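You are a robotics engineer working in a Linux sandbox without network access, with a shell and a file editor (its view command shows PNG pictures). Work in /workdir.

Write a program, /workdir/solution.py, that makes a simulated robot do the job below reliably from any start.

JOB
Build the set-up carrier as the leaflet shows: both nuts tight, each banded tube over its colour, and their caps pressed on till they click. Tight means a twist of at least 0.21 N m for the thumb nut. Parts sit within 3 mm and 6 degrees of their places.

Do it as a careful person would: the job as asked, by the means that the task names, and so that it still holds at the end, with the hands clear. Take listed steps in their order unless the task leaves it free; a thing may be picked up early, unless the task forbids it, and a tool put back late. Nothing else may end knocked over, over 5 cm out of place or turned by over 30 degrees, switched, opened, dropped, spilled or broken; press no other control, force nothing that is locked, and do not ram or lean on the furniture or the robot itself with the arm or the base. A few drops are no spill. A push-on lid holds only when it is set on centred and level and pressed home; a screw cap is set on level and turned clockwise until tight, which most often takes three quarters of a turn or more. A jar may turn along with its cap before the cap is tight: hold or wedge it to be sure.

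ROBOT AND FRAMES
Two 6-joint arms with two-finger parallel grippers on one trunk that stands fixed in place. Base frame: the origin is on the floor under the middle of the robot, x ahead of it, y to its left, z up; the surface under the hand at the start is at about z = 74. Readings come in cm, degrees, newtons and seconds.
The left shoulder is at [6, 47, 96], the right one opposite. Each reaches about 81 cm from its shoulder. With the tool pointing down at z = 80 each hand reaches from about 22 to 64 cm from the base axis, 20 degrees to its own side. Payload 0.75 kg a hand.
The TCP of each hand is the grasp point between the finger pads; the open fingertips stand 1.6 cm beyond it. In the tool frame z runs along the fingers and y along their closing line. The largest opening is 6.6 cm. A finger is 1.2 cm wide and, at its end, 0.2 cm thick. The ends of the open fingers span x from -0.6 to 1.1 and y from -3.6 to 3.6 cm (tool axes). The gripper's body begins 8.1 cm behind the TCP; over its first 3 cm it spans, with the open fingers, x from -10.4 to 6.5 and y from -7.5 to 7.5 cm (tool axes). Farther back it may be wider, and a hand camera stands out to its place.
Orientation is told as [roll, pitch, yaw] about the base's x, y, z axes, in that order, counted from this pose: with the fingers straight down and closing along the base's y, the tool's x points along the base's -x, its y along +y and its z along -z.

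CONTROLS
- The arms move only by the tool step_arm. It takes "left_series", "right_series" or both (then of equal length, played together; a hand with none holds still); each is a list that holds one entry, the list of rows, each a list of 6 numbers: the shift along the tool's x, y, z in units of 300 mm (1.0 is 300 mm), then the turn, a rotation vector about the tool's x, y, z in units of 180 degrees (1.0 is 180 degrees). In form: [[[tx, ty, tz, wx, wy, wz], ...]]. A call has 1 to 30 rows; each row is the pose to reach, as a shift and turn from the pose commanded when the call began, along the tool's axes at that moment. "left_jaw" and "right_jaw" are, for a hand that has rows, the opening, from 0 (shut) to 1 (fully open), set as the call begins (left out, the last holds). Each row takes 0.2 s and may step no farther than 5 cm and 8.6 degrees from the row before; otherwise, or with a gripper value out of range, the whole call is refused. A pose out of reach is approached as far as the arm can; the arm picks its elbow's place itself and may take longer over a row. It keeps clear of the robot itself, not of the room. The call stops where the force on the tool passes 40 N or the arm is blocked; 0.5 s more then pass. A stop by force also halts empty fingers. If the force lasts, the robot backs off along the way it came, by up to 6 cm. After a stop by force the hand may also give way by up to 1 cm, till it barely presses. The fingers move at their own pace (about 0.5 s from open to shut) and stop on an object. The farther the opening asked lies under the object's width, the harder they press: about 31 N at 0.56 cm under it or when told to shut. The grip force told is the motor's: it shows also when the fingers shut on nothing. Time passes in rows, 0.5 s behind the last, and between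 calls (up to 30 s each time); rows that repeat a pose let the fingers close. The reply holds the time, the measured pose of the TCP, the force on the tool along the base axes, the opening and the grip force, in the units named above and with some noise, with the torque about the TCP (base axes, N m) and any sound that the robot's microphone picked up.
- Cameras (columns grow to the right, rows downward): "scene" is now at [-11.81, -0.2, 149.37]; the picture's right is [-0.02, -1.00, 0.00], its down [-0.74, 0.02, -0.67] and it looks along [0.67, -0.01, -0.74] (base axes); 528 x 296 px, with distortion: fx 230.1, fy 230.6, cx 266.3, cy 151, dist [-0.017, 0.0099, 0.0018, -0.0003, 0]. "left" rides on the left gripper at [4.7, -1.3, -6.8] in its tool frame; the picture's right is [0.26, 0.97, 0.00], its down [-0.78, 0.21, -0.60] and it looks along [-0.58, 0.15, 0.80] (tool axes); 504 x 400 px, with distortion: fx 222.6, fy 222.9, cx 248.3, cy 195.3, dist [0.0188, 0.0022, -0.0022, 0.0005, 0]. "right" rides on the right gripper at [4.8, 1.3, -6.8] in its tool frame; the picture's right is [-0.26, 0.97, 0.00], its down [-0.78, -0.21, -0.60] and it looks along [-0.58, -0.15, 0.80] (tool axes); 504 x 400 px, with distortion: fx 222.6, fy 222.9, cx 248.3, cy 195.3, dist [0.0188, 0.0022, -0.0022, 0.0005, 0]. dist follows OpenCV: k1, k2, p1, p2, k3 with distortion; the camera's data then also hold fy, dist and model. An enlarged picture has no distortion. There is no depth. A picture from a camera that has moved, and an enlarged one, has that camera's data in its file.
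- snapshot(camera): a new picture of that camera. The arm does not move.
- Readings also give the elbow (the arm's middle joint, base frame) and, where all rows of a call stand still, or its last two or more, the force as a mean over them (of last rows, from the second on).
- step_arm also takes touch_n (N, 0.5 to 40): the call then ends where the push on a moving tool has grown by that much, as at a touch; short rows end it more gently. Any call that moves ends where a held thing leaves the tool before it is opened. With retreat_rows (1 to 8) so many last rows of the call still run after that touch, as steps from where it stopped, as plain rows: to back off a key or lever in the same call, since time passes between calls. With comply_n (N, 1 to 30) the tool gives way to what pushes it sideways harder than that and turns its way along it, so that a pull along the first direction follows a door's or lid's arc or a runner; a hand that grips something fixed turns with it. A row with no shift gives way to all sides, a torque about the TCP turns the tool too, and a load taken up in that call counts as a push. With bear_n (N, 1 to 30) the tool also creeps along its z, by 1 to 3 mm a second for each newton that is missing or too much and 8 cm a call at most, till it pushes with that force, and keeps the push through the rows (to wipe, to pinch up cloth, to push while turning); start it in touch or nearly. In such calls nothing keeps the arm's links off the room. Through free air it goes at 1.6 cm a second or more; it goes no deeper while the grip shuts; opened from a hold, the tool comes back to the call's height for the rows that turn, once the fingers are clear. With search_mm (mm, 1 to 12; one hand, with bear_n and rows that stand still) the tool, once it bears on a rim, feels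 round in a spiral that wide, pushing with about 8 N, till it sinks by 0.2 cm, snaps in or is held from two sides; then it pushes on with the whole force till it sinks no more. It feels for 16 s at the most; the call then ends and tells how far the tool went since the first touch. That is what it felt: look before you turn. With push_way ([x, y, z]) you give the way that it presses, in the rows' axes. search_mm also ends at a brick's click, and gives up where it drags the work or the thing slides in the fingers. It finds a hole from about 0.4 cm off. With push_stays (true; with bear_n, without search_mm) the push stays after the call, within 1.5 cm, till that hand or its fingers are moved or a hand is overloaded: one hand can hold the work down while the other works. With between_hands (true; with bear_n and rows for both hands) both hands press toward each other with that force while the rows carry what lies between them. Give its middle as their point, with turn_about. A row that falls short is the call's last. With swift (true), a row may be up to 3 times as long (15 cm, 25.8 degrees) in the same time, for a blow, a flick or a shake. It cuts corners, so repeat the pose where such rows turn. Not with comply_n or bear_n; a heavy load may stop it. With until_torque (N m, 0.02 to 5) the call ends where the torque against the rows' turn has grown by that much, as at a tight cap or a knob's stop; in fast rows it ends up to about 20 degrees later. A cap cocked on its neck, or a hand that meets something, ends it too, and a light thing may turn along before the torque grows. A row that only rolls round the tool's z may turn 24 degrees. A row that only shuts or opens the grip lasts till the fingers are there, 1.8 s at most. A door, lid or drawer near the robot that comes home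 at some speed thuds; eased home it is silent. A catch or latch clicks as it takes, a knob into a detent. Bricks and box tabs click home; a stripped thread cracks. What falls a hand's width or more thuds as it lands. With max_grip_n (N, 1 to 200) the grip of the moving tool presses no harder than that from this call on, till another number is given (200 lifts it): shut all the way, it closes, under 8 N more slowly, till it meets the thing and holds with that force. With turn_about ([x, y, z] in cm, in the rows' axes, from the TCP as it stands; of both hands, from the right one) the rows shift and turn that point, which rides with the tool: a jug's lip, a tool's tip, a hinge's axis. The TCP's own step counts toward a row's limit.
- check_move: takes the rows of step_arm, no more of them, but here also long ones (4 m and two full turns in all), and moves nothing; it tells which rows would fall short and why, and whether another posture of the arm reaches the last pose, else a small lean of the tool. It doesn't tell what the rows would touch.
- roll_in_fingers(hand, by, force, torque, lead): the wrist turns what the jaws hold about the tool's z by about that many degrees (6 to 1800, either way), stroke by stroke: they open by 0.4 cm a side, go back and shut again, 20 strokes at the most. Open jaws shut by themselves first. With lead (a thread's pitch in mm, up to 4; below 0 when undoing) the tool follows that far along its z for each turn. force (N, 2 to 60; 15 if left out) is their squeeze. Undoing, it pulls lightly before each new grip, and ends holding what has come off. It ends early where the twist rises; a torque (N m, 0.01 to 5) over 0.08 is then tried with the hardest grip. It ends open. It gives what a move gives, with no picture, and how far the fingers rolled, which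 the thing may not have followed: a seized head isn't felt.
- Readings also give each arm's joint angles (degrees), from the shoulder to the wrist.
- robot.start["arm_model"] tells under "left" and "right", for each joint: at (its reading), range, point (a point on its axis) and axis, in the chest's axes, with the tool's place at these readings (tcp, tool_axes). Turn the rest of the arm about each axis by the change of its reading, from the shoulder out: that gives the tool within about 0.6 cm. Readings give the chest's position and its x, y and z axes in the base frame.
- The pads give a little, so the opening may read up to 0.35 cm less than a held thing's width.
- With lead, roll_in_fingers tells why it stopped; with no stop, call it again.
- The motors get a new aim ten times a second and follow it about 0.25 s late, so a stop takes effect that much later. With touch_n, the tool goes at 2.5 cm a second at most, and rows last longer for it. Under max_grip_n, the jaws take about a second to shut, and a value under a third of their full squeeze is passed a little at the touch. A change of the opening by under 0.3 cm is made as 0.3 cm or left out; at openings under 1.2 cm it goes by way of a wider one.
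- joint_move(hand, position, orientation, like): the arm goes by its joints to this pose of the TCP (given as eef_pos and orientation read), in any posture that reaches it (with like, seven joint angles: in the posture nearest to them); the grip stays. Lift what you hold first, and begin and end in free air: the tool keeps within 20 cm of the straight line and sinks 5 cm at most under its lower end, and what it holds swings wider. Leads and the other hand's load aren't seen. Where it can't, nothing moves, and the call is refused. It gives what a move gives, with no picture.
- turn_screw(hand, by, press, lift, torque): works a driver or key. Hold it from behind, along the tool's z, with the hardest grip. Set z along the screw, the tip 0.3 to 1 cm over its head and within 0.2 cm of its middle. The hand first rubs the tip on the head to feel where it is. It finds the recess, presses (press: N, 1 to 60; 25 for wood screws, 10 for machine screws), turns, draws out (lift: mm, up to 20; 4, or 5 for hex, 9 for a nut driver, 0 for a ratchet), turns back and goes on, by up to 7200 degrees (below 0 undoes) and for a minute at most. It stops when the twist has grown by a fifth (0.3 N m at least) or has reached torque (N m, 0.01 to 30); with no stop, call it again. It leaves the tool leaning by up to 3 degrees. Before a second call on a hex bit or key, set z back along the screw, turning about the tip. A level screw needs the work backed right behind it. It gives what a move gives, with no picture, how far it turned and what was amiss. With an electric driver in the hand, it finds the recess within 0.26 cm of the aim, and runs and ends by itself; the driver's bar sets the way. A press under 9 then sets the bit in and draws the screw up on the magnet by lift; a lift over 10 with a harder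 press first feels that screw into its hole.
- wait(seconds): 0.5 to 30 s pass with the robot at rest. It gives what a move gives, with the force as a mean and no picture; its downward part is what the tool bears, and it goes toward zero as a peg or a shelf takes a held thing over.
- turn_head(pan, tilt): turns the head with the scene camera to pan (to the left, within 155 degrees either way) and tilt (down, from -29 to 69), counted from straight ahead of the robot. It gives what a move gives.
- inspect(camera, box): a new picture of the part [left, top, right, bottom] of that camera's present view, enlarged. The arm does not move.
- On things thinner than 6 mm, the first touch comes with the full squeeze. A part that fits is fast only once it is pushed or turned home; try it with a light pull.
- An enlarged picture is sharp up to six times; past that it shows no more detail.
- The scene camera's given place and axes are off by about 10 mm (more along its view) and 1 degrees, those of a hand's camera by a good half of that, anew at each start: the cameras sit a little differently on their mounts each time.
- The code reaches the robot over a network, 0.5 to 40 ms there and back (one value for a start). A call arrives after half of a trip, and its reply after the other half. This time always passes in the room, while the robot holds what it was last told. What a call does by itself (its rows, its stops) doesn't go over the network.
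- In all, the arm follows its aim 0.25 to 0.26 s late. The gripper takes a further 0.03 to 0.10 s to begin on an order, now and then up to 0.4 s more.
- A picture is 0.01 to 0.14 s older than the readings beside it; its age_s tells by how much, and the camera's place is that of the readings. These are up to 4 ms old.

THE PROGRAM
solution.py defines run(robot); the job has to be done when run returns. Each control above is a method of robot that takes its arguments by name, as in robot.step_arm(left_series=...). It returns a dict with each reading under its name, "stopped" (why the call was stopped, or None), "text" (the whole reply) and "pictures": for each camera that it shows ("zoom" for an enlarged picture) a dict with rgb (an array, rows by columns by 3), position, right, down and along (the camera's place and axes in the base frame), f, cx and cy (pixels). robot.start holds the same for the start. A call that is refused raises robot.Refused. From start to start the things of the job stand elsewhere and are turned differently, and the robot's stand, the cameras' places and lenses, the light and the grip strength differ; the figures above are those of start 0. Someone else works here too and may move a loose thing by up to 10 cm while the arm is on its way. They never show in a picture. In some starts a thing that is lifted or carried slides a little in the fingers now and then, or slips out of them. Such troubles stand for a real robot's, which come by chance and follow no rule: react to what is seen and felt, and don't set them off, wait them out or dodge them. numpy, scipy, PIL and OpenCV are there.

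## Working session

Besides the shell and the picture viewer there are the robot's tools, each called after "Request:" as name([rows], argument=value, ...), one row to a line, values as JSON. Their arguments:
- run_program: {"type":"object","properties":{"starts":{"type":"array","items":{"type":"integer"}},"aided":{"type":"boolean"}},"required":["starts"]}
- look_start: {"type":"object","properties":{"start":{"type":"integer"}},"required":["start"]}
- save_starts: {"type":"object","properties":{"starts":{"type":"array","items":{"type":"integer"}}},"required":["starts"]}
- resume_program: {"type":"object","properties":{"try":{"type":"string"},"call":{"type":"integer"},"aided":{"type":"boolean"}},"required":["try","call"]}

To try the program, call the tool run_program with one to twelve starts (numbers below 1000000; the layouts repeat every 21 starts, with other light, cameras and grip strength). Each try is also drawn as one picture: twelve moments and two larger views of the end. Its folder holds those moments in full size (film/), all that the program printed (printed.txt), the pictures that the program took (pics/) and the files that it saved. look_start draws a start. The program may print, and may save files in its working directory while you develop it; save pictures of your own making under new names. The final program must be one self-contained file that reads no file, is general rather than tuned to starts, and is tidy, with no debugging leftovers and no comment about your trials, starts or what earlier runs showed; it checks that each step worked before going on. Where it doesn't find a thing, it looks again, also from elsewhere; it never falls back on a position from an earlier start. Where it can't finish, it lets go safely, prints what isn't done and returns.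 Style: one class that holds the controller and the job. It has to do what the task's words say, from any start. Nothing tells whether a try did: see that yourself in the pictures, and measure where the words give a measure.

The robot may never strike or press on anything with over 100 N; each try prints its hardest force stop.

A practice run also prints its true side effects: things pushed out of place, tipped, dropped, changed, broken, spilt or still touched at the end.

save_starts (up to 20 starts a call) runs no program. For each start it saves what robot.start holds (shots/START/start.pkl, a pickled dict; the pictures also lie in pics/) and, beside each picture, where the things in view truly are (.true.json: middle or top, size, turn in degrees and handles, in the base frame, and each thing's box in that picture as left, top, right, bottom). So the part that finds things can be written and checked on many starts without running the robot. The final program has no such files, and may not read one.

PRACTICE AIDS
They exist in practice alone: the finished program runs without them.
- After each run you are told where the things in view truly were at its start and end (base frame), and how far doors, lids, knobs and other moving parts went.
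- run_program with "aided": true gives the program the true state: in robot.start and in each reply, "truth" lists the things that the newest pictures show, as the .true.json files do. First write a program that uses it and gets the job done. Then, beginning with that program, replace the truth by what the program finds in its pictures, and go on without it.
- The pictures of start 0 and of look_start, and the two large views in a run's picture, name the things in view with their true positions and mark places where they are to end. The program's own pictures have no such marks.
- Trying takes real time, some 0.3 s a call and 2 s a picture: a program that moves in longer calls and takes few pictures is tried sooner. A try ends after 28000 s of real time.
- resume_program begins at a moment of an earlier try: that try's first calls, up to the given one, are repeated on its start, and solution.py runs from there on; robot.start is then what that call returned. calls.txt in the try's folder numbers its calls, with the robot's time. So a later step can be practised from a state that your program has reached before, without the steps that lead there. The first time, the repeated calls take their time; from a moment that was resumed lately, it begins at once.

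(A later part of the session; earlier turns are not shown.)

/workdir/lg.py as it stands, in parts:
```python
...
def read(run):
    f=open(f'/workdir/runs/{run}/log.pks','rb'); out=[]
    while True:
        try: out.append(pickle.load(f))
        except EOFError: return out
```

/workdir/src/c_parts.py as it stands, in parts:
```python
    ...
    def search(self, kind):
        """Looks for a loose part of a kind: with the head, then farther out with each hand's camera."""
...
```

Request:
run_program(starts=[140,138], aided=true)

```text
start 140: the program ran to its end; ended at 1159 s after 649 calls; force stops 0; side effects: none; picture: runs/022_start140/film.png
truly, at the start (base frame, cm): short yellow cup middle [59.2, -7.4, 77.6], turned -23.0 degrees; short yellow cup middle [27.7, 7.9, 77.6], turned -25.0 degrees; short yellow cup middle [46.0, 17.5, 77.6], turned -90.0 degrees; short yellow cup middle [37.1, 26.6, 77.6], turned 165.0 degrees; keeper plate middle [35.5, -6.0, 76.6], turned -90.0 degrees; blue-banded master tube middle [47.5, -29.5, 80.4], turned -90.0 degrees; white-banded master tube middle [55.5, -29.5, 80.4], turned -90.0 degrees; green-banded master tube middle [47.5, -36.5, 80.4], turned -90.0 degrees; orange-banded master tube middle [55.5, -36.5, 80.4], turned -90.0 degrees; thumb nut middle [33.7, 15.2, 75.7], turned 149.0 degrees; thumb nut middle [26.1, 25.2, 75.4], turned -113.0 degrees; small red cap middle [56.8, -25.5, 75.6], turned 5.0 degrees; small red cap middle [29.0, -25.0, 75.6], turned 74.0 degrees; small red cap middle [46.6, -41.8, 75.3], turned 54.0 degrees; small red cap middle [41.5, -38.6, 75.6], turned 47.0 degrees; carrier kit board middle [44.0, -6.0, 75.5], turned -90.0 degrees
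truly, at the end (base frame, cm): short yellow cup middle [49.0, -9.1, 79.4], turned -3.0 degrees; short yellow cup middle [49.0, -15.3, 79.4], turned -56.0 degrees; short yellow cup middle [49.0, -2.9, 79.4], turned -103.0 degrees; short yellow cup middle [49.0, 3.3, 79.4], turned 150.0 degrees; keeper plate middle [48.9, -6.0, 77.8], turned -90.0 degrees; blue-banded master tube middle [49.0, 3.3, 83.0], turned -62.0 degrees; white-banded master tube middle [49.0, -2.9, 83.0], turned -63.0 degrees; green-banded master tube middle [49.0, -9.1, 83.0], turned -62.0 degrees; orange-banded master tube middle [48.9, -15.3, 83.0], turned -65.0 degrees; thumb nut middle [49.0, 9.5, 78.9], turned 132.0 degrees; thumb nut middle [48.9, -21.5, 78.9], turned -58.0 degrees; small red cap middle [49.0, -9.1, 88.2], turned -5.0 degrees; small red cap middle [49.0, -2.9, 88.2], turned 31.0 degrees; small red cap middle [48.9, -15.3, 88.2], turned 13.0 degrees; small red cap middle [49.0, 3.3, 88.2], turned 114.0 degrees; brown mailer right front ear middle [40.3, 64.0, 74.1], turned to -0.0 degrees (shut 90.0, open 0.0)
truly, parts that move: brown mailer right front ear turns from 90 (shut) to 0 (open) degrees: -0 at the start, -0 to -0 on the way, -0 at the end
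The carrier is built.

start 138: the program ran to its end; ended at 1151 s after 636 calls; force stops 0; side effects: none; picture: runs/022_start138/film.png
truly, at the start (base frame, cm): short yellow cup middle [63.1, 17.9, 77.6], turned 33.0 degrees; short yellow cup middle [63.5, 27.8, 77.6], turned 148.0 degrees; short yellow cup middle [51.0, 22.5, 77.6], turned -90.0 degrees; short yellow cup middle [33.5, 30.1, 77.6], turned 68.0 degrees; keeper plate middle [40.5, -1.0, 76.6], turned -90.0 degrees; blue-banded master tube middle [52.5, -24.5, 80.4], turned -90.0 degrees; white-banded master tube middle [60.5, -24.5, 80.4], turned -90.0 degrees; green-banded master tube middle [52.5, -31.5, 80.4], turned -90.0 degrees; orange-banded master tube middle [60.5, -31.5, 80.4], turned -90.0 degrees; thumb nut middle [31.5, 18.8, 75.0], turned 13.0 degrees; thumb nut middle [52.5, 30.4, 75.7], turned -161.0 degrees; small red cap middle [33.2, -8.0, 75.6], turned -15.0 degrees; small red cap middle [45.8, -35.1, 75.6], turned 78.0 degrees; small red cap middle [46.7, -7.5, 75.6], turned 103.0 degrees; carrier kit board middle [49.0, -1.0, 75.5], turned -90.0 degrees; set-up carrier middle [54.0, -1.0, 77.4], turned -90.0 degrees
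truly, at the end (base frame, cm): short yellow cup middle [54.0, 8.3, 79.4], turned 22.0 degrees; short yellow cup middle [54.0, -4.1, 79.4], turned 119.0 degrees; short yellow cup middle [54.0, 2.1, 79.4], turned -105.0 degrees; short yellow cup middle [54.0, -10.3, 79.4], turned 39.0 degrees; keeper plate middle [54.0, -1.1, 77.8], turned -90.0 degrees; blue-banded master tube middle [54.0, 8.3, 83.0], turned -36.0 degrees; white-banded master tube middle [54.0, 2.0, 83.0], turned -64.0 degrees; green-banded master tube middle [54.1, -4.1, 83.0], turned -66.0 degrees; orange-banded master tube middle [54.0, -10.3, 83.0], turned -68.0 degrees; thumb nut middle [54.0, -16.5, 78.9], turned -106.0 degrees; thumb nut middle [54.0, 14.5, 78.9], turned 154.0 degrees; small red cap middle [54.0, 8.3, 88.2], turned 10.0 degrees; small red cap middle [54.1, -4.1, 88.2], turned 134.0 degrees; small red cap middle [54.0, -10.3, 88.2], turned 111.0 degrees; small red cap middle [54.0, 2.0, 88.2], turned 115.0 degrees; brown mailer right front ear middle [45.3, 69.0, 74.1], turned to -0.0 degrees (shut 90.0, open 0.0)
truly, parts that move: brown mailer right front ear turns from 90 (shut) to 0 (open) degrees: -0 at the start, -0 to -0 on the way, -0 at the end; brown mailer right inner wall turns from 90 (shut) to 0 (open) degrees: 0 at the start, 0 to 0 on the way, 0 at the end
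The carrier is built.
```

```bash
cd /workdir && cat > dev/sum.py <<'E'
import sys,re,glob,numpy as np
for f in sorted(sum((glob.glob(f'/workdir/runs/{a}*/out.txt') for a in sys.argv[1:]),[])):
    L=open(f).read().split('\n'); print('##',f.split('/')[-2],[l for l in L if l.startswith('real')][-1:])
    low=0; ns=0
    for l in L:
        show=False
        if l.startswith('  grip'):
            m=re.search(r' d \[(.*?)\] \[(.*?)\]',l)
            show=not m or 'False' in l or np.abs(np.array(m.group(1).split(),float)).max()>0.4 or np.abs(np.array(m.group(2).split(),float)).max()>7
        elif l.startswith('  look'):
            m=re.search(r' d \[(.*?)\]',l); show='JOLT' in l or (np.abs(np.array(m.group(1).split(),float)).max()>0.4 and int(l.split()[1])>32)
        elif l.startswith('   #'): show=not any(w in l for w in('snap','torque grew'))
        elif l.startswith('OVER'):
            o=eval(l[5:].replace('np.float64','').replace('np.float32','')); print('  over',{k:(min(x[1] for x in o if x[0]==k),max(x[2] for x in o if x[0]==k)) for k in {x[0] for x in o}})
        elif l.startswith(' SEATED'): show='False' in l
        elif l.startswith(' plan'): show='None' in l
        else: show=any(w in l for w in('FAILED','FIND','SLID','PUSH','Error','take_plate')) and not ('take_plate' in l and 'True' in l) or ('confirm' in l and 'False' in l)
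        if show and ns<14: print(re.sub(r'\s+',' ',l)[:170]); ns+=1
E
python3 dev/sum.py 022; grep -h take_plate runs/022*/out.txt
```

```text
## 022_start138 ['real 2749.99 cpu 176.51 calls 636']
  over {'cup': (0.55, 0.05), 'nut': (0.85, 0.04), 'plate': (0.9, 0.14), 'tube': (0.8, 0.12), 'cap': (0.8, 0.09)}
## 022_start140 ['real 2875.22 cpu 168.93 calls 649']
 grip 120 True 0.86 0.78 o 3.8 in [1.59 0.02 5.2 ] d [0.12 0.01 0.51] [ 0.88 -0.24 -0.24] sp [0.01 0.01 0.02] [0.06 9.33 4.08] ax[-1. 0.7] t1 ERR [0.01 0.06 0.03] true t1
 plan nut [-21.79 31.13 -0.12] ax[-53.1 21.4] t90 -> None 0.38
 plan nut [-21.79 31.13 -0.12] ax[-53.1 21.4] t90 -> None 0.47
 plan nut [-21.79 31.13 -0.12] ax[-53.1 21.4] t90 -> None 0.46
 look JOLT 557 r 0.68/116 [-19.8 -18.8 3.8] d [ 0.08 -0.02 -0.09] [-0.16 -0.05 0.09]
  over {'cup': (0.55, 0.08), 'nut': (0.85, 0.09), 'plate': (0.89, 0.09), 'tube': (0.79, 0.07), 'cap': (0.77, 0.04)}
  take_plate 161 True 0.87 [ 0.01  0.05 -0.05 -0.02 -0.47 -0.16]
  take_plate 141 True 0.87 [ 0.    0.01 -0.02  0.09 -0.53 -0.09]
```

Request:
run_program(starts=[127,136,132,152,156,158,162,163,164,165,166,167], aided=true)

```text
start 127: the program ran to its end; ended at 1051 s after 615 calls; force stops 0; side effects: none; picture: runs/023_start127/film.png
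truly, at the start (base frame, cm): short yellow cup middle [40.0, 35.3, 77.6], turned 18.0 degrees; short yellow cup middle [60.3, 20.5, 77.6], turned 5.0 degrees; short yellow cup middle [57.6, 6.4, 77.6], turned -123.0 degrees; short yellow cup middle [28.6, 26.1, 77.6], turned 1.0 degrees; keeper plate middle [35.5, 4.0, 76.6], turned -90.0 degrees; blue-banded master tube middle [47.5, -19.5, 80.4], turned -90.0 degrees; white-banded master tube middle [55.5, -19.5, 80.4], turned -90.0 degrees; green-banded master tube middle [47.5, -26.5, 80.4], turned -90.0 degrees; orange-banded master tube middle [55.5, -26.5, 80.4], turned -90.0 degrees; thumb nut middle [59.4, 14.1, 75.7], turned 111.0 degrees; thumb nut middle [41.6, 26.3, 75.7], turned -47.0 degrees; small red cap middle [26.8, 2.1, 75.3], turned -161.0 degrees; small red cap middle [29.5, -4.0, 75.6], turned 50.0 degrees; small red cap middle [41.4, -32.8, 74.7], turned -96.0 degrees; small red cap middle [28.2, -25.2, 75.6], turned 111.0 degrees; carrier kit board middle [44.0, 4.0, 75.5], turned -90.0 degrees
truly, at the end (base frame, cm): short yellow cup middle [49.0, 0.9, 79.4], turned -9.0 degrees; short yellow cup middle [49.0, 13.3, 79.4], turned -6.0 degrees; short yellow cup middle [49.0, -5.3, 79.4], turned -135.0 degrees; short yellow cup middle [49.0, 7.1, 79.4], turned 1.0 degrees; keeper plate middle [49.1, 3.9, 77.8], turned -90.0 degrees; blue-banded master tube middle [49.0, 13.2, 83.0], turned -23.0 degrees; white-banded master tube middle [49.1, 7.1, 83.0], turned -66.0 degrees; green-banded master tube middle [49.0, 0.8, 83.0], turned -67.0 degrees; orange-banded master tube middle [49.1, -5.3, 83.0], turned -67.0 degrees; thumb nut middle [49.0, -11.5, 78.9], turned 37.0 degrees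; thumb nut middle [49.0, 19.5, 78.9], turned -83.0 degrees; small red cap middle [49.1, -5.3, 88.2], turned 59.0 degrees; small red cap middle [49.0, 13.2, 88.2], turned 69.0 degrees; small red cap middle [49.0, 0.8, 88.2], turned -116.0 degrees; small red cap middle [49.1, 7.1, 88.2], turned 61.0 degrees; brown mailer right inner wall middle [49.0, 66.1, 74.1], turned to 0.0 degrees (shut 90.0, open 0.0)
truly, parts that move: brown mailer right inner wall turns from 90 (shut) to 0 (open) degrees: 0 at the start, 0 to 0 on the way, 0 at the end
The carrier is built.

start 136: the program ran to its end; ended at 1134 s after 698 calls; force stops 0; side effects: none; picture: runs/023_start136/film.png
truly, at the start (base frame, cm): short yellow cup middle [30.3, 22.4, 77.2], turned -176.0 degrees; short yellow cup middle [60.0, 35.0, 77.6], turned -90.0 degrees; short yellow cup middle [47.3, 36.4, 77.6], turned -1.0 degrees; short yellow cup middle [63.5, 17.3, 77.6], turned 11.0 degrees; keeper plate middle [40.5, 4.0, 76.6], turned -90.0 degrees; blue-banded master tube middle [52.5, -19.5, 80.4], turned -90.0 degrees; white-banded master tube middle [60.5, -19.5, 80.4], turned -90.0 degrees; green-banded master tube middle [52.5, -26.5, 80.4], turned -90.0 degrees; orange-banded master tube middle [60.5, -26.5, 80.4], turned -90.0 degrees; thumb nut middle [46.2, 26.8, 75.7], turned -82.0 degrees; thumb nut middle [34.2, 15.3, 75.7], turned 96.0 degrees; small red cap middle [60.8, 3.7, 75.6], turned 53.0 degrees; small red cap middle [31.8, -0.7, 75.3], turned -130.0 degrees; small red cap middle [42.0, -29.3, 75.6], turned -101.0 degrees; small red cap middle [46.3, -17.9, 75.6], turned 107.0 degrees; carrier kit board middle [49.0, 4.0, 75.5], turned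 -90.0 degrees
truly, at the end (base frame, cm): short yellow cup middle [54.0, 13.3, 79.4], turned -167.0 degrees; short yellow cup middle [54.0, 0.9, 79.4], turned -121.0 degrees; short yellow cup middle [54.0, 7.1, 79.4], turned -26.0 degrees; short yellow cup middle [54.0, -5.3, 79.4], turned -8.0 degrees; keeper plate middle [53.9, 4.1, 77.8], turned -90.0 degrees; blue-banded master tube middle [53.9, 13.3, 83.0], turned -67.0 degrees; white-banded master tube middle [54.0, 7.2, 83.0], turned -40.0 degrees; green-banded master tube middle [53.9, 0.9, 83.0], turned -70.0 degrees; orange-banded master tube middle [54.0, -5.2, 83.0], turned -69.0 degrees; thumb nut middle [54.0, 19.5, 78.9], turned -113.0 degrees; thumb nut middle [54.0, -11.5, 78.9], turned 57.0 degrees; small red cap middle [53.9, 13.3, 88.2], turned 11.0 degrees; small red cap middle [54.0, -5.2, 88.2], turned 86.0 degrees; small red cap middle [53.9, 0.9, 88.2], turned -53.0 degrees; small red cap middle [54.0, 7.2, 88.2], turned 163.0 degrees; brown mailer right front ear middle [45.3, 74.0, 74.1], turned to -0.0 degrees (shut 90.0, open 0.0)
truly, parts that move: brown mailer right front ear turns from 90 (shut) to 0 (open) degrees: -0 at the start, -0 to -0 on the way, -0 at the end
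The carrier is built.

start 132: the program ran to its end; ended at 1604 s after 1039 calls; force stops 0; side effects: none; picture: runs/023_start132/film.png
truly, at the start (base frame, cm): short yellow cup middle [37.8, 21.6, 77.6], turned -137.0 degrees; short yellow cup middle [37.8, 38.9, 77.6], turned 69.0 degrees; short yellow cup middle [72.1, 39.2, 77.3], turned -91.0 degrees; short yellow cup middle [52.5, 32.5, 77.6], turned -74.0 degrees; keeper plate middle [45.5, 9.0, 76.6], turned -90.0 degrees; blue-banded master tube middle [57.5, -14.5, 80.4], turned -90.0 degrees; white-banded master tube middle [65.5, -14.5, 80.4], turned -90.0 degrees; green-banded master tube middle [57.5, -21.5, 80.4], turned -90.0 degrees; orange-banded master tube middle [65.5, -21.5, 80.4], turned -90.0 degrees; thumb nut middle [41.3, 31.6, 75.7], turned 144.0 degrees; thumb nut middle [55.8, 39.2, 75.7], turned -21.0 degrees; small red cap middle [39.2, 8.6, 75.6], turned 43.0 degrees; small red cap middle [38.2, -12.4, 75.6], turned 103.0 degrees; small red cap middle [46.7, -24.3, 75.6], turned 67.0 degrees; small red cap middle [40.7, -23.4, 75.6], turned -22.0 degrees; black hose plug middle [65.6, -53.1, 74.7], turned -90.0 degrees
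truly, at the end (base frame, cm): short yellow cup middle [59.0, 12.0, 79.4], turned -131.0 degrees; short yellow cup middle [59.0, 18.2, 79.4], turned 39.0 degrees; short yellow cup middle [59.0, -0.4, 79.4], turned -125.0 degrees; short yellow cup middle [59.0, 5.8, 79.4], turned -94.0 degrees; keeper plate middle [58.9, 9.0, 77.8], turned -90.0 degrees; blue-banded master tube middle [59.0, 18.2, 83.0], turned -67.0 degrees; white-banded master tube middle [59.0, 12.0, 83.0], turned -54.0 degrees; green-banded master tube middle [59.0, 5.8, 83.0], turned -115.0 degrees; orange-banded master tube middle [59.0, -0.4, 83.0], turned -69.0 degrees; thumb nut middle [59.0, 24.4, 78.9], turned 99.0 degrees; thumb nut middle [59.0, -6.6, 78.9], turned -155.0 degrees; small red cap middle [59.0, 18.2, 88.2], turned 65.0 degrees; small red cap middle [59.0, 12.0, 88.2], turned 131.0 degrees; small red cap middle [59.0, 5.8, 88.2], turned 24.0 degrees; small red cap middle [59.0, -0.4, 88.2], turned -63.0 degrees
truly, parts that move: brown mailer right front ear turns from 90 (shut) to 0 (open) degrees: -0 at the start, -0 to -0 on the way, -0 at the end
The carrier is built.

start 152: the program ran to its end; ended at 1197 s after 653 calls; force stops 0; side effects: none; picture: runs/023_start152/film.png
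truly, at the start (base frame, cm): short yellow cup middle [63.3, 19.4, 77.6], turned -177.0 degrees; short yellow cup middle [62.9, 26.6, 77.6], turned 159.0 degrees; short yellow cup middle [51.0, 22.5, 77.6], turned -90.0 degrees; short yellow cup middle [44.1, 30.9, 77.6], turned 91.0 degrees; keeper plate middle [40.5, -1.0, 76.6], turned -90.0 degrees; blue-banded master tube middle [52.5, -24.5, 80.4], turned -90.0 degrees; white-banded master tube middle [60.5, -24.5, 80.4], turned -90.0 degrees; green-banded master tube middle [52.5, -31.5, 80.4], turned -90.0 degrees; orange-banded master tube middle [60.5, -31.5, 80.4], turned -90.0 degrees; thumb nut middle [37.4, 23.9, 75.7], turned 15.0 degrees; thumb nut middle [38.5, 31.3, 75.7], turned 89.0 degrees; small red cap middle [36.0, -36.9, 75.2], turned 138.0 degrees; small red cap middle [32.0, -10.6, 75.4], turned -15.0 degrees; small red cap middle [31.7, -21.5, 75.3], turned 53.0 degrees; small red cap middle [46.3, -21.3, 75.6], turned -87.0 degrees; carrier kit board middle [49.0, -1.0, 75.5], turned -90.0 degrees
truly, at the end (base frame, cm): short yellow cup middle [54.1, 8.3, 79.4], turned 170.0 degrees; short yellow cup middle [54.0, -4.1, 79.4], turned 131.0 degrees; short yellow cup middle [54.0, 2.1, 79.4], turned -105.0 degrees; short yellow cup middle [54.1, -10.3, 79.4], turned 53.0 degrees; keeper plate middle [54.1, -0.9, 77.8], turned -90.0 degrees; blue-banded master tube middle [54.0, 8.3, 83.0], turned -34.0 degrees; white-banded master tube middle [54.1, 2.2, 83.0], turned -67.0 degrees; green-banded master tube middle [54.0, -4.0, 83.0], turned -65.0 degrees; orange-banded master tube middle [54.0, -10.3, 83.0], turned -68.0 degrees; thumb nut middle [54.0, -16.5, 78.9], turned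 -61.0 degrees; thumb nut middle [54.0, 14.5, 78.9], turned 52.0 degrees; small red cap middle [54.1, 2.2, 88.2], turned -92.0 degrees; small red cap middle [54.0, -10.3, 88.2], turned -136.0 degrees; small red cap middle [54.0, -4.0, 88.2], turned -91.0 degrees; small red cap middle [54.0, 8.3, 88.2], turned -25.0 degrees; brown mailer right front ear middle [45.3, 69.0, 74.1], turned to -0.0 degrees (shut 90.0, open 0.0)
truly, parts that move: brown mailer right front ear turns from 90 (shut) to 0 (open) degrees: -0 at the start, -0 to -0 on the way, -0 at the end
The carrier is built.

start 156: the program ran to its end; ended at 1127 s after 685 calls; force stops 0; side effects: none; picture: runs/023_start156/film.png
truly, at the start (base frame, cm): short yellow cup middle [55.0, 17.5, 77.6], turned -90.0 degrees; short yellow cup middle [60.4, 26.2, 77.6], turned -62.0 degrees; short yellow cup middle [58.0, 9.3, 77.6], turned 88.0 degrees; short yellow cup middle [46.5, 23.0, 77.6], turned 81.0 degrees; keeper plate middle [35.5, -6.0, 76.6], turned -90.0 degrees; blue-banded master tube middle [47.5, -29.5, 80.4], turned -90.0 degrees; white-banded master tube middle [55.5, -29.5, 80.4], turned -90.0 degrees; green-banded master tube middle [47.5, -36.5, 80.4], turned -90.0 degrees; orange-banded master tube middle [55.5, -36.5, 80.4], turned -90.0 degrees; thumb nut middle [28.0, 18.2, 75.7], turned 28.0 degrees; thumb nut middle [35.9, 15.0, 75.7], turned -23.0 degrees; small red cap middle [38.2, -30.2, 75.6], turned -103.0 degrees; small red cap middle [29.3, -24.5, 75.6], turned 85.0 degrees; small red cap middle [42.7, -39.5, 75.6], turned -149.0 degrees; carrier kit board middle [44.0, -6.0, 75.5], turned -90.0 degrees; set-up carrier middle [49.0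, -6.0, 77.4], turned -90.0 degrees
truly, at the end (base frame, cm): short yellow cup middle [49.0, -2.9, 79.4], turned -105.0 degrees; short yellow cup middle [49.0, 3.3, 79.4], turned -86.0 degrees; short yellow cup middle [49.0, -9.1, 79.4], turned 72.0 degrees; short yellow cup middle [49.0, -15.3, 79.4], turned 43.0 degrees; keeper plate middle [49.1, -5.9, 77.8], turned -90.0 degrees; blue-banded master tube middle [49.1, 3.3, 83.0], turned -64.0 degrees; white-banded master tube middle [49.0, -2.8, 83.0], turned -57.0 degrees; green-banded master tube middle [49.0, -9.1, 83.0], turned -63.0 degrees; orange-banded master tube middle [49.1, -15.2, 83.0], turned -67.0 degrees; thumb nut middle [49.0, 9.5, 78.9], turned 9.0 degrees; thumb nut middle [49.0, -21.5, 78.9], turned -100.0 degrees; small red cap middle [49.1, 3.3, 88.2], turned 129.0 degrees; small red cap middle [49.0, -2.8, 88.2], turned -57.0 degrees; small red cap middle [49.0, -9.1, 88.2], turned 85.0 degrees; small red cap middle [49.1, -15.2, 88.2], turned -129.0 degrees; brown mailer right front ear middle [40.3, 64.0, 74.1], turned to -0.0 degrees (shut 90.0, open 0.0)
truly, parts that move: brown mailer right front ear turns from 90 (shut) to 0 (open) degrees: -0 at the start, -0 to -0 on the way, -0 at the end; brown mailer right inner wall turns from 90 (shut) to 0 (open) degrees: 0 at the start, 0 to 0 on the way, 0 at the end
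The carrier is built.

start 158: the program ran to its end; ended at 1107 s after 681 calls; force stops 0; side effects: none; picture: runs/023_start158/film.png
truly, at the start (base frame, cm): short yellow cup middle [63.8, -7.5, 77.6], turned -86.0 degrees; short yellow cup middle [64.8, 13.2, 77.6], turned -80.0 degrees; short yellow cup middle [48.9, 27.3, 77.6], turned -41.0 degrees; short yellow cup middle [30.6, 17.0, 77.3], turned -128.0 degrees; keeper plate middle [40.5, -6.0, 76.6], turned -90.0 degrees; blue-banded master tube middle [52.5, -29.5, 80.4], turned -90.0 degrees; white-banded master tube middle [60.5, -29.5, 80.4], turned -90.0 degrees; green-banded master tube middle [52.5, -36.5, 80.4], turned -90.0 degrees; orange-banded master tube middle [60.5, -36.5, 80.4], turned -90.0 degrees; thumb nut middle [46.1, 14.9, 75.7], turned -95.0 degrees; thumb nut middle [56.6, 25.1, 75.7], turned -138.0 degrees; small red cap middle [38.7, -31.2, 75.6], turned 162.0 degrees; small red cap middle [38.1, -39.5, 75.6], turned -5.0 degrees; small red cap middle [32.8, -20.6, 75.6], turned -4.0 degrees; small red cap middle [34.3, -11.2, 75.6], turned 56.0 degrees; carrier kit board middle [49.0, -6.0, 75.5], turned -90.0 degrees
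truly, at the end (base frame, cm): short yellow cup middle [54.0, -9.2, 79.4], turned -53.0 degrees; short yellow cup middle [54.0, -3.0, 79.4], turned -95.0 degrees; short yellow cup middle [54.0, 3.3, 79.4], turned -58.0 degrees; short yellow cup middle [54.0, -15.3, 79.4], turned -179.0 degrees; keeper plate middle [54.0, -6.0, 77.8], turned -90.0 degrees; blue-banded master tube middle [53.9, 3.3, 83.0], turned -52.0 degrees; white-banded master tube middle [54.0, -2.9, 83.0], turned -66.0 degrees; green-banded master tube middle [54.0, -9.2, 83.0], turned -65.0 degrees; orange-banded master tube middle [53.9, -15.4, 83.0], turned -68.0 degrees; thumb nut middle [54.0, -21.5, 78.9], turned 176.0 degrees; thumb nut middle [54.0, 9.5, 78.9], turned 178.0 degrees; small red cap middle [53.9, -15.4, 88.2], turned 170.0 degrees; small red cap middle [54.0, -9.2, 88.2], turned 35.0 degrees; small red cap middle [54.0, -2.9, 88.2], turned -35.0 degrees; small red cap middle [53.9, 3.3, 88.2], turned 78.0 degrees; brown mailer right front ear middle [45.3, 64.0, 74.1], turned to -0.0 degrees (shut 90.0, open 0.0)
truly, parts that move: brown mailer right front ear turns from 90 (shut) to 0 (open) degrees: -0 at the start, -0 to -0 on the way, -0 at the end
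The carrier is built.

start 162: the program ran to its end; ended at 1037 s after 607 calls; force stops 0; side effects: none; picture: runs/023_start162/film.png
truly, at the start (base frame, cm): short yellow cup middle [58.1, 8.2, 77.6], turned 56.0 degrees; short yellow cup middle [57.7, 36.0, 77.6], turned 30.0 degrees; short yellow cup middle [43.3, 38.0, 77.6], turned -160.0 degrees; short yellow cup middle [38.7, 27.5, 77.6], turned -4.0 degrees; keeper plate middle [35.5, 4.0, 76.6], turned -90.0 degrees; blue-banded master tube middle [47.5, -19.5, 80.4], turned -90.0 degrees; white-banded master tube middle [55.5, -19.5, 80.4], turned -90.0 degrees; green-banded master tube middle [47.5, -26.5, 80.4], turned -90.0 degrees; orange-banded master tube middle [55.5, -26.5, 80.4], turned -90.0 degrees; thumb nut middle [41.9, -2.2, 75.7], turned -1.0 degrees; thumb nut middle [30.7, 35.4, 75.7], turned -180.0 degrees; small red cap middle [26.9, 12.8, 75.3], turned -103.0 degrees; small red cap middle [29.9, -25.4, 75.6], turned 57.0 degrees; small red cap middle [49.5, -32.8, 74.7], turned -46.0 degrees; small red cap middle [26.6, -18.5, 75.2], turned -124.0 degrees; carrier kit board middle [44.0, 4.0, 75.5], turned -90.0 degrees
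truly, at the end (base frame, cm): short yellow cup middle [49.0, -5.3, 79.4], turned 41.0 degrees; short yellow cup middle [49.0, 7.1, 79.4], turned 0.0 degrees; short yellow cup middle [49.0, 0.9, 79.4], turned 167.0 degrees; short yellow cup middle [49.0, 13.3, 79.4], turned -11.0 degrees; keeper plate middle [48.9, 4.1, 77.8], turned -90.0 degrees; blue-banded master tube middle [49.0, 13.3, 83.0], turned -23.0 degrees; white-banded master tube middle [49.0, 7.1, 83.0], turned -68.0 degrees; green-banded master tube middle [49.0, 1.0, 83.0], turned -68.0 degrees; orange-banded master tube middle [48.9, -5.3, 83.0], turned -68.0 degrees; thumb nut middle [49.0, -11.5, 78.9], turned -44.0 degrees; thumb nut middle [49.0, 19.5, 78.9], turned 139.0 degrees; small red cap middle [49.0, 13.3, 88.2], turned 21.0 degrees; small red cap middle [49.0, 7.1, 88.2], turned 125.0 degrees; small red cap middle [49.0, 1.0, 88.2], turned -77.0 degrees; small red cap middle [48.9, -5.3, 88.2], turned 105.0 degrees; brown mailer right front ear middle [40.3, 74.0, 74.1], turned to -0.0 degrees (shut 90.0, open 0.0)
truly, parts that move: brown mailer right inner wall turns from 90 (shut) to 0 (open) degrees: 0 at the start, 0 to 0 on the way, 0 at the end; brown mailer right front ear turns from 90 (shut) to 0 (open) degrees: -0 at the start, -0 to -0 on the way, -0 at the end
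The carrier is built.

start 163: the program ran to its end; ended at 1085 s after 653 calls; force stops 0; side effects: none; picture: runs/023_start163/film.png
truly, at the start (base frame, cm): short yellow cup middle [63.9, 9.5, 77.6], turned -107.0 degrees; short yellow cup middle [54.7, 25.6, 77.6], turned -171.0 degrees; short yellow cup middle [46.8, 20.9, 77.6], turned -72.0 degrees; short yellow cup middle [33.9, 27.2, 77.6], turned 125.0 degrees; keeper plate middle [40.5, -6.0, 76.6], turned -90.0 degrees; blue-banded master tube middle [52.5, -29.5, 80.4], turned -90.0 degrees; white-banded master tube middle [60.5, -29.5, 80.4], turned -90.0 degrees; green-banded master tube middle [52.5, -36.5, 80.4], turned -90.0 degrees; orange-banded master tube middle [60.5, -36.5, 80.4], turned -90.0 degrees; thumb nut middle [34.7, 15.0, 75.7], turned -39.0 degrees; thumb nut middle [63.9, 27.5, 75.7], turned -94.0 degrees; small red cap middle [48.0, -37.3, 75.6], turned -169.0 degrees; small red cap middle [31.0, -30.3, 74.7], turned 50.0 degrees; small red cap middle [42.4, -36.6, 75.6], turned -126.0 degrees; carrier kit board middle [49.0, -6.0, 75.5], turned -90.0 degrees; set-up carrier middle [54.0, -6.0, 77.4], turned -90.0 degrees
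truly, at the end (base frame, cm): short yellow cup middle [53.9, -9.1, 79.4], turned -124.0 degrees; short yellow cup middle [53.9, -15.3, 79.4], turned 149.0 degrees; short yellow cup middle [53.9, -2.9, 79.4], turned -57.0 degrees; short yellow cup middle [53.9, 3.3, 79.4], turned 152.0 degrees; keeper plate middle [53.9, -6.0, 77.8], turned -90.0 degrees; blue-banded master tube middle [53.9, 3.4, 83.0], turned -49.0 degrees; white-banded master tube middle [54.0, -2.8, 83.0], turned -67.0 degrees; green-banded master tube middle [53.9, -9.1, 83.0], turned -66.0 degrees; orange-banded master tube middle [54.0, -15.3, 83.0], turned -70.0 degrees; thumb nut middle [53.9, -21.5, 78.9], turned -93.0 degrees; thumb nut middle [53.9, 9.5, 78.9], turned -129.0 degrees; small red cap middle [53.9, -9.1, 88.2], turned -146.0 degrees; small red cap middle [53.9, 3.4, 88.2], turned -161.0 degrees; small red cap middle [54.0, -15.3, 88.2], turned 79.0 degrees; small red cap middle [54.0, -2.8, 88.2], turned -67.0 degrees; brown mailer right front ear middle [45.3, 64.0, 74.1], turned to -0.0 degrees (shut 90.0, open 0.0)
truly, parts that move: brown mailer right front ear turns from 90 (shut) to 0 (open) degrees: -0 at the start, -0 to -0 on the way, -0 at the end; brown mailer right inner wall turns from 90 (shut) to 0 (open) degrees: 0 at the start, 0 to 0 on the way, 0 at the end
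The carrier is built.

start 164: the program ran to its end; ended at 1108 s after 654 calls; force stops 0; side effects: none; picture: runs/023_start164/film.png
truly, at the start (base frame, cm): short yellow cup middle [62.3, 20.3, 77.6], turned 89.0 degrees; short yellow cup middle [33.3, 30.5, 77.6], turned 136.0 degrees; short yellow cup middle [30.6, 20.6, 77.3], turned -94.0 degrees; short yellow cup middle [49.2, 28.3, 77.6], turned 167.0 degrees; keeper plate middle [40.5, -1.0, 76.6], turned -90.0 degrees; blue-banded master tube middle [52.5, -24.5, 80.4], turned -90.0 degrees; white-banded master tube middle [60.5, -24.5, 80.4], turned -90.0 degrees; green-banded master tube middle [52.5, -31.5, 80.4], turned -90.0 degrees; orange-banded master tube middle [60.5, -31.5, 80.4], turned -90.0 degrees; thumb nut middle [33.9, 14.8, 75.7], turned 84.0 degrees; thumb nut middle [31.4, 0.3, 75.1], turned -157.0 degrees; small red cap middle [61.7, -6.2, 75.6], turned -63.0 degrees; small red cap middle [35.2, -26.6, 75.6], turned -2.0 degrees; small red cap middle [46.8, -36.6, 75.3], turned -168.0 degrees; carrier kit board middle [49.0, -1.0, 75.5], turned -90.0 degrees; set-up carrier middle [54.0, -1.0, 77.4], turned -90.0 degrees
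truly, at the end (base frame, cm): short yellow cup middle [53.9, -4.1, 79.4], turned 64.0 degrees; short yellow cup middle [54.0, 8.4, 79.4], turned 129.0 degrees; short yellow cup middle [54.0, -10.2, 79.4], turned -127.0 degrees; short yellow cup middle [54.0, 2.2, 79.4], turned 148.0 degrees; keeper plate middle [53.9, -0.9, 77.8], turned -90.0 degrees; blue-banded master tube middle [54.0, 8.3, 83.0], turned -38.0 degrees; white-banded master tube middle [54.0, 2.1, 83.0], turned -65.0 degrees; green-banded master tube middle [54.0, -4.0, 83.0], turned -65.0 degrees; orange-banded master tube middle [54.0, -10.3, 83.0], turned -68.0 degrees; thumb nut middle [54.0, 14.5, 78.9], turned 72.0 degrees; thumb nut middle [54.0, -16.5, 78.9], turned -155.0 degrees; small red cap middle [54.0, 8.3, 88.2], turned -35.0 degrees; small red cap middle [54.0, -4.0, 88.2], turned 76.0 degrees; small red cap middle [54.0, 2.1, 88.2], turned -34.0 degrees; small red cap middle [54.0, -10.3, 88.2], turned -51.0 degrees; brown mailer right front ear middle [45.3, 69.0, 74.1], turned to -0.0 degrees (shut 90.0, open 0.0)
truly, parts that move: brown mailer right front ear turns from 90 (shut) to 0 (open) degrees: -0 at the start, -0 to -0 on the way, -0 at the end; brown mailer right inner wall turns from 90 (shut) to 0 (open) degrees: 0 at the start, 0 to 0 on the way, 0 at the end
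The carrier is built.

start 165: the program ran to its end; ended at 1197 s after 731 calls; force stops 0; side effects: none; picture: runs/023_start165/film.png
truly, at the start (base frame, cm): short yellow cup middle [43.4, 28.2, 77.6], turned -85.0 degrees; short yellow cup middle [58.7, 31.5, 77.6], turned 78.0 degrees; short yellow cup middle [51.0, 32.6, 77.6], turned -11.0 degrees; short yellow cup middle [34.6, 29.4, 77.6], turned -103.0 degrees; keeper plate middle [40.5, 4.0, 76.6], turned -90.0 degrees; blue-banded master tube middle [52.5, -19.5, 80.4], turned -90.0 degrees; white-banded master tube middle [60.5, -19.5, 80.4], turned -90.0 degrees; green-banded master tube middle [52.5, -26.5, 80.4], turned -90.0 degrees; orange-banded master tube middle [60.5, -26.5, 80.4], turned -90.0 degrees; thumb nut middle [66.5, 29.4, 75.0], turned 56.0 degrees; thumb nut middle [34.3, 14.6, 75.7], turned 180.0 degrees; small red cap middle [37.9, -31.6, 75.3], turned -15.0 degrees; small red cap middle [56.4, -31.6, 75.3], turned -45.0 degrees; small red cap middle [49.4, -30.8, 75.6], turned -65.0 degrees; small red cap middle [45.1, -21.8, 75.6], turned -24.0 degrees; carrier kit board middle [49.0, 4.0, 75.5], turned -90.0 degrees
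truly, at the end (base frame, cm): short yellow cup middle [54.1, 13.3, 79.4], turned -93.0 degrees; short yellow cup middle [54.1, 0.8, 79.4], turned 51.0 degrees; short yellow cup middle [54.1, -5.3, 79.4], turned -10.0 degrees; short yellow cup middle [54.0, 7.1, 79.4], turned -112.0 degrees; keeper plate middle [54.0, 4.0, 77.8], turned -90.0 degrees; blue-banded master tube middle [54.0, 13.2, 83.0], turned -66.0 degrees; white-banded master tube middle [54.1, 7.1, 83.0], turned -54.0 degrees; green-banded master tube middle [54.1, 0.9, 83.0], turned -69.0 degrees; orange-banded master tube middle [54.1, -5.4, 83.0], turned -71.0 degrees; thumb nut middle [54.0, -11.5, 78.9], turned -58.0 degrees; thumb nut middle [54.0, 19.5, 78.9], turned 144.0 degrees; small red cap middle [54.1, 0.9, 88.2], turned 122.0 degrees; small red cap middle [54.1, 7.1, 88.2], turned 92.0 degrees; small red cap middle [54.1, -5.4, 88.2], turned -43.0 degrees; small red cap middle [54.0, 13.2, 88.2], turned 25.0 degrees; brown mailer right front ear middle [45.3, 74.0, 74.1], turned to -0.0 degrees (shut 90.0, open 0.0)
truly, parts that move: brown mailer right front ear turns from 90 (shut) to 0 (open) degrees: -0 at the start, -0 to -0 on the way, -0 at the end
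The carrier is built.

start 166: the program ran to its end; ended at 1104 s after 521 calls; force stops 0; side effects: none; picture: runs/023_start166/film.png
truly, at the start (base frame, cm): short yellow cup middle [33.4, 7.7, 77.6], turned 172.0 degrees; short yellow cup middle [67.6, 32.4, 77.2], turned -62.0 degrees; short yellow cup middle [62.8, 3.3, 77.6], turned -86.0 degrees; short yellow cup middle [39.2, 22.0, 77.6], turned 95.0 degrees; keeper plate middle [40.5, -1.0, 76.6], turned -90.0 degrees; blue-banded master tube middle [52.5, -24.5, 80.4], turned -90.0 degrees; white-banded master tube middle [60.5, -24.5, 80.4], turned -90.0 degrees; green-banded master tube middle [52.5, -31.5, 80.4], turned -90.0 degrees; orange-banded master tube middle [60.5, -31.5, 80.4], turned -90.0 degrees; thumb nut middle [31.3, 27.7, 75.1], turned 86.0 degrees; thumb nut middle [34.5, 15.1, 75.7], turned -81.0 degrees; small red cap middle [34.2, -9.6, 75.6], turned -60.0 degrees; small red cap middle [31.4, -22.9, 75.2], turned 157.0 degrees; small red cap middle [38.5, -35.3, 75.6], turned -109.0 degrees; carrier kit board middle [49.0, -1.0, 75.5], turned -90.0 degrees; set-up carrier middle [54.0, -1.0, 77.4], turned -90.0 degrees
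truly, at the end (base frame, cm): short yellow cup middle [54.1, -4.1, 79.4], turned 166.0 degrees; short yellow cup middle [54.0, 8.3, 79.4], turned -86.0 degrees; short yellow cup middle [54.0, -10.3, 79.4], turned -113.0 degrees; short yellow cup middle [54.0, 2.1, 79.4], turned 103.0 degrees; keeper plate middle [54.1, -0.9, 77.8], turned -90.0 degrees; blue-banded master tube middle [54.0, 8.3, 83.0], turned -37.0 degrees; white-banded master tube middle [60.5, -24.5, 80.4], turned -90.0 degrees; green-banded master tube middle [52.5, -31.5, 80.4], turned -90.0 degrees; orange-banded master tube middle [60.5, -31.5, 80.4], turned -90.0 degrees; thumb nut middle [54.0, -16.5, 78.9], turned -44.0 degrees; thumb nut middle [54.0, 14.5, 78.9], turned -107.0 degrees; small red cap middle [34.2, -9.6, 75.6], turned -60.0 degrees; small red cap middle [31.3, -22.9, 75.2], turned 157.0 degrees; small red cap middle [38.5, -35.3, 75.6], turned -109.0 degrees; brown mailer right front ear middle [45.3, 69.0, 74.1], turned to -0.0 degrees (shut 90.0, open 0.0); brown mailer right inner wall middle [54.0, 61.1, 74.1], turned to 0.0 degrees (shut 90.0, open 0.0)
truly, parts that move: brown mailer right front ear turns from 90 (shut) to 0 (open) degrees: -0 at the start, -0 to -0 on the way, -0 at the end; brown mailer right inner wall turns from 90 (shut) to 0 (open) degrees: 0 at the start, 0 to 0 on the way, 0 at the end
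Stopped: a tube does not go into its place. Not done: tube 1, tube 2, tube 3, tube 4, cap 1, cap 2, cap 3, cap 4, final check.

start 167: the program ran to its end; ended at 1007 s after 581 calls; force stops 0; side effects: none; picture: runs/023_start167/film.png
truly, at the start (base frame, cm): short yellow cup middle [62.4, 10.2, 77.6], turned 29.0 degrees; short yellow cup middle [64.1, 19.3, 77.6], turned 44.0 degrees; short yellow cup middle [47.9, 17.0, 77.6], turned 160.0 degrees; short yellow cup middle [55.7, 18.2, 77.6], turned -72.0 degrees; keeper plate middle [40.5, -6.0, 76.6], turned -90.0 degrees; blue-banded master tube middle [52.5, -29.5, 80.4], turned -90.0 degrees; white-banded master tube middle [60.5, -29.5, 80.4], turned -90.0 degrees; green-banded master tube middle [52.5, -36.5, 80.4], turned -90.0 degrees; orange-banded master tube middle [60.5, -36.5, 80.4], turned -90.0 degrees; thumb nut middle [62.8, 28.8, 75.7], turned -71.0 degrees; thumb nut middle [42.8, 23.7, 75.7], turned 100.0 degrees; small red cap middle [42.8, -42.6, 74.7], turned 104.0 degrees; small red cap middle [44.7, -32.1, 75.6], turned -176.0 degrees; small red cap middle [33.2, -28.7, 75.6], turned 47.0 degrees; small red cap middle [40.0, -34.1, 75.6], turned -27.0 degrees; carrier kit board middle [49.0, -6.0, 75.5], turned -90.0 degrees
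truly, at the end (base frame, cm): short yellow cup middle [53.9, -2.9, 79.4], turned 16.0 degrees; short yellow cup middle [53.8, -9.1, 79.4], turned 35.0 degrees; short yellow cup middle [53.8, -15.3, 79.4], turned 133.0 degrees; short yellow cup middle [54.0, 3.2, 79.4], turned -85.0 degrees; keeper plate middle [53.9, -6.0, 77.8], turned -91.0 degrees; blue-banded master tube middle [52.5, -29.5, 80.4], turned -90.0 degrees; white-banded master tube middle [60.5, -29.5, 80.4], turned -90.0 degrees; green-banded master tube middle [52.5, -36.5, 80.4], turned -90.0 degrees; orange-banded master tube middle [60.5, -36.5, 80.4], turned -90.0 degrees; thumb nut middle [54.0, 9.4, 78.9], turned -115.0 degrees; thumb nut middle [53.7, -21.6, 78.9], turned 18.0 degrees; small red cap middle [42.8, -42.6, 74.7], turned 104.0 degrees; small red cap middle [44.7, -32.1, 75.6], turned -176.0 degrees; small red cap middle [33.2, -28.7, 75.6], turned 47.0 degrees; small red cap middle [40.0, -34.1, 75.6], turned -26.0 degrees; brown mailer right front ear middle [45.3, 64.0, 74.1], turned to -0.0 degrees (shut 90.0, open 0.0)
truly, parts that move: brown mailer right front ear turns from 90 (shut) to 0 (open) degrees: -0 at the start, -0 to -0 on the way, -0 at the end
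Stopped: a nut does not run down. Not done: nut 2, making way, tube 1, tube 2, tube 3, tube 4, cap 1, cap 2, cap 3, cap 4, final check.
```

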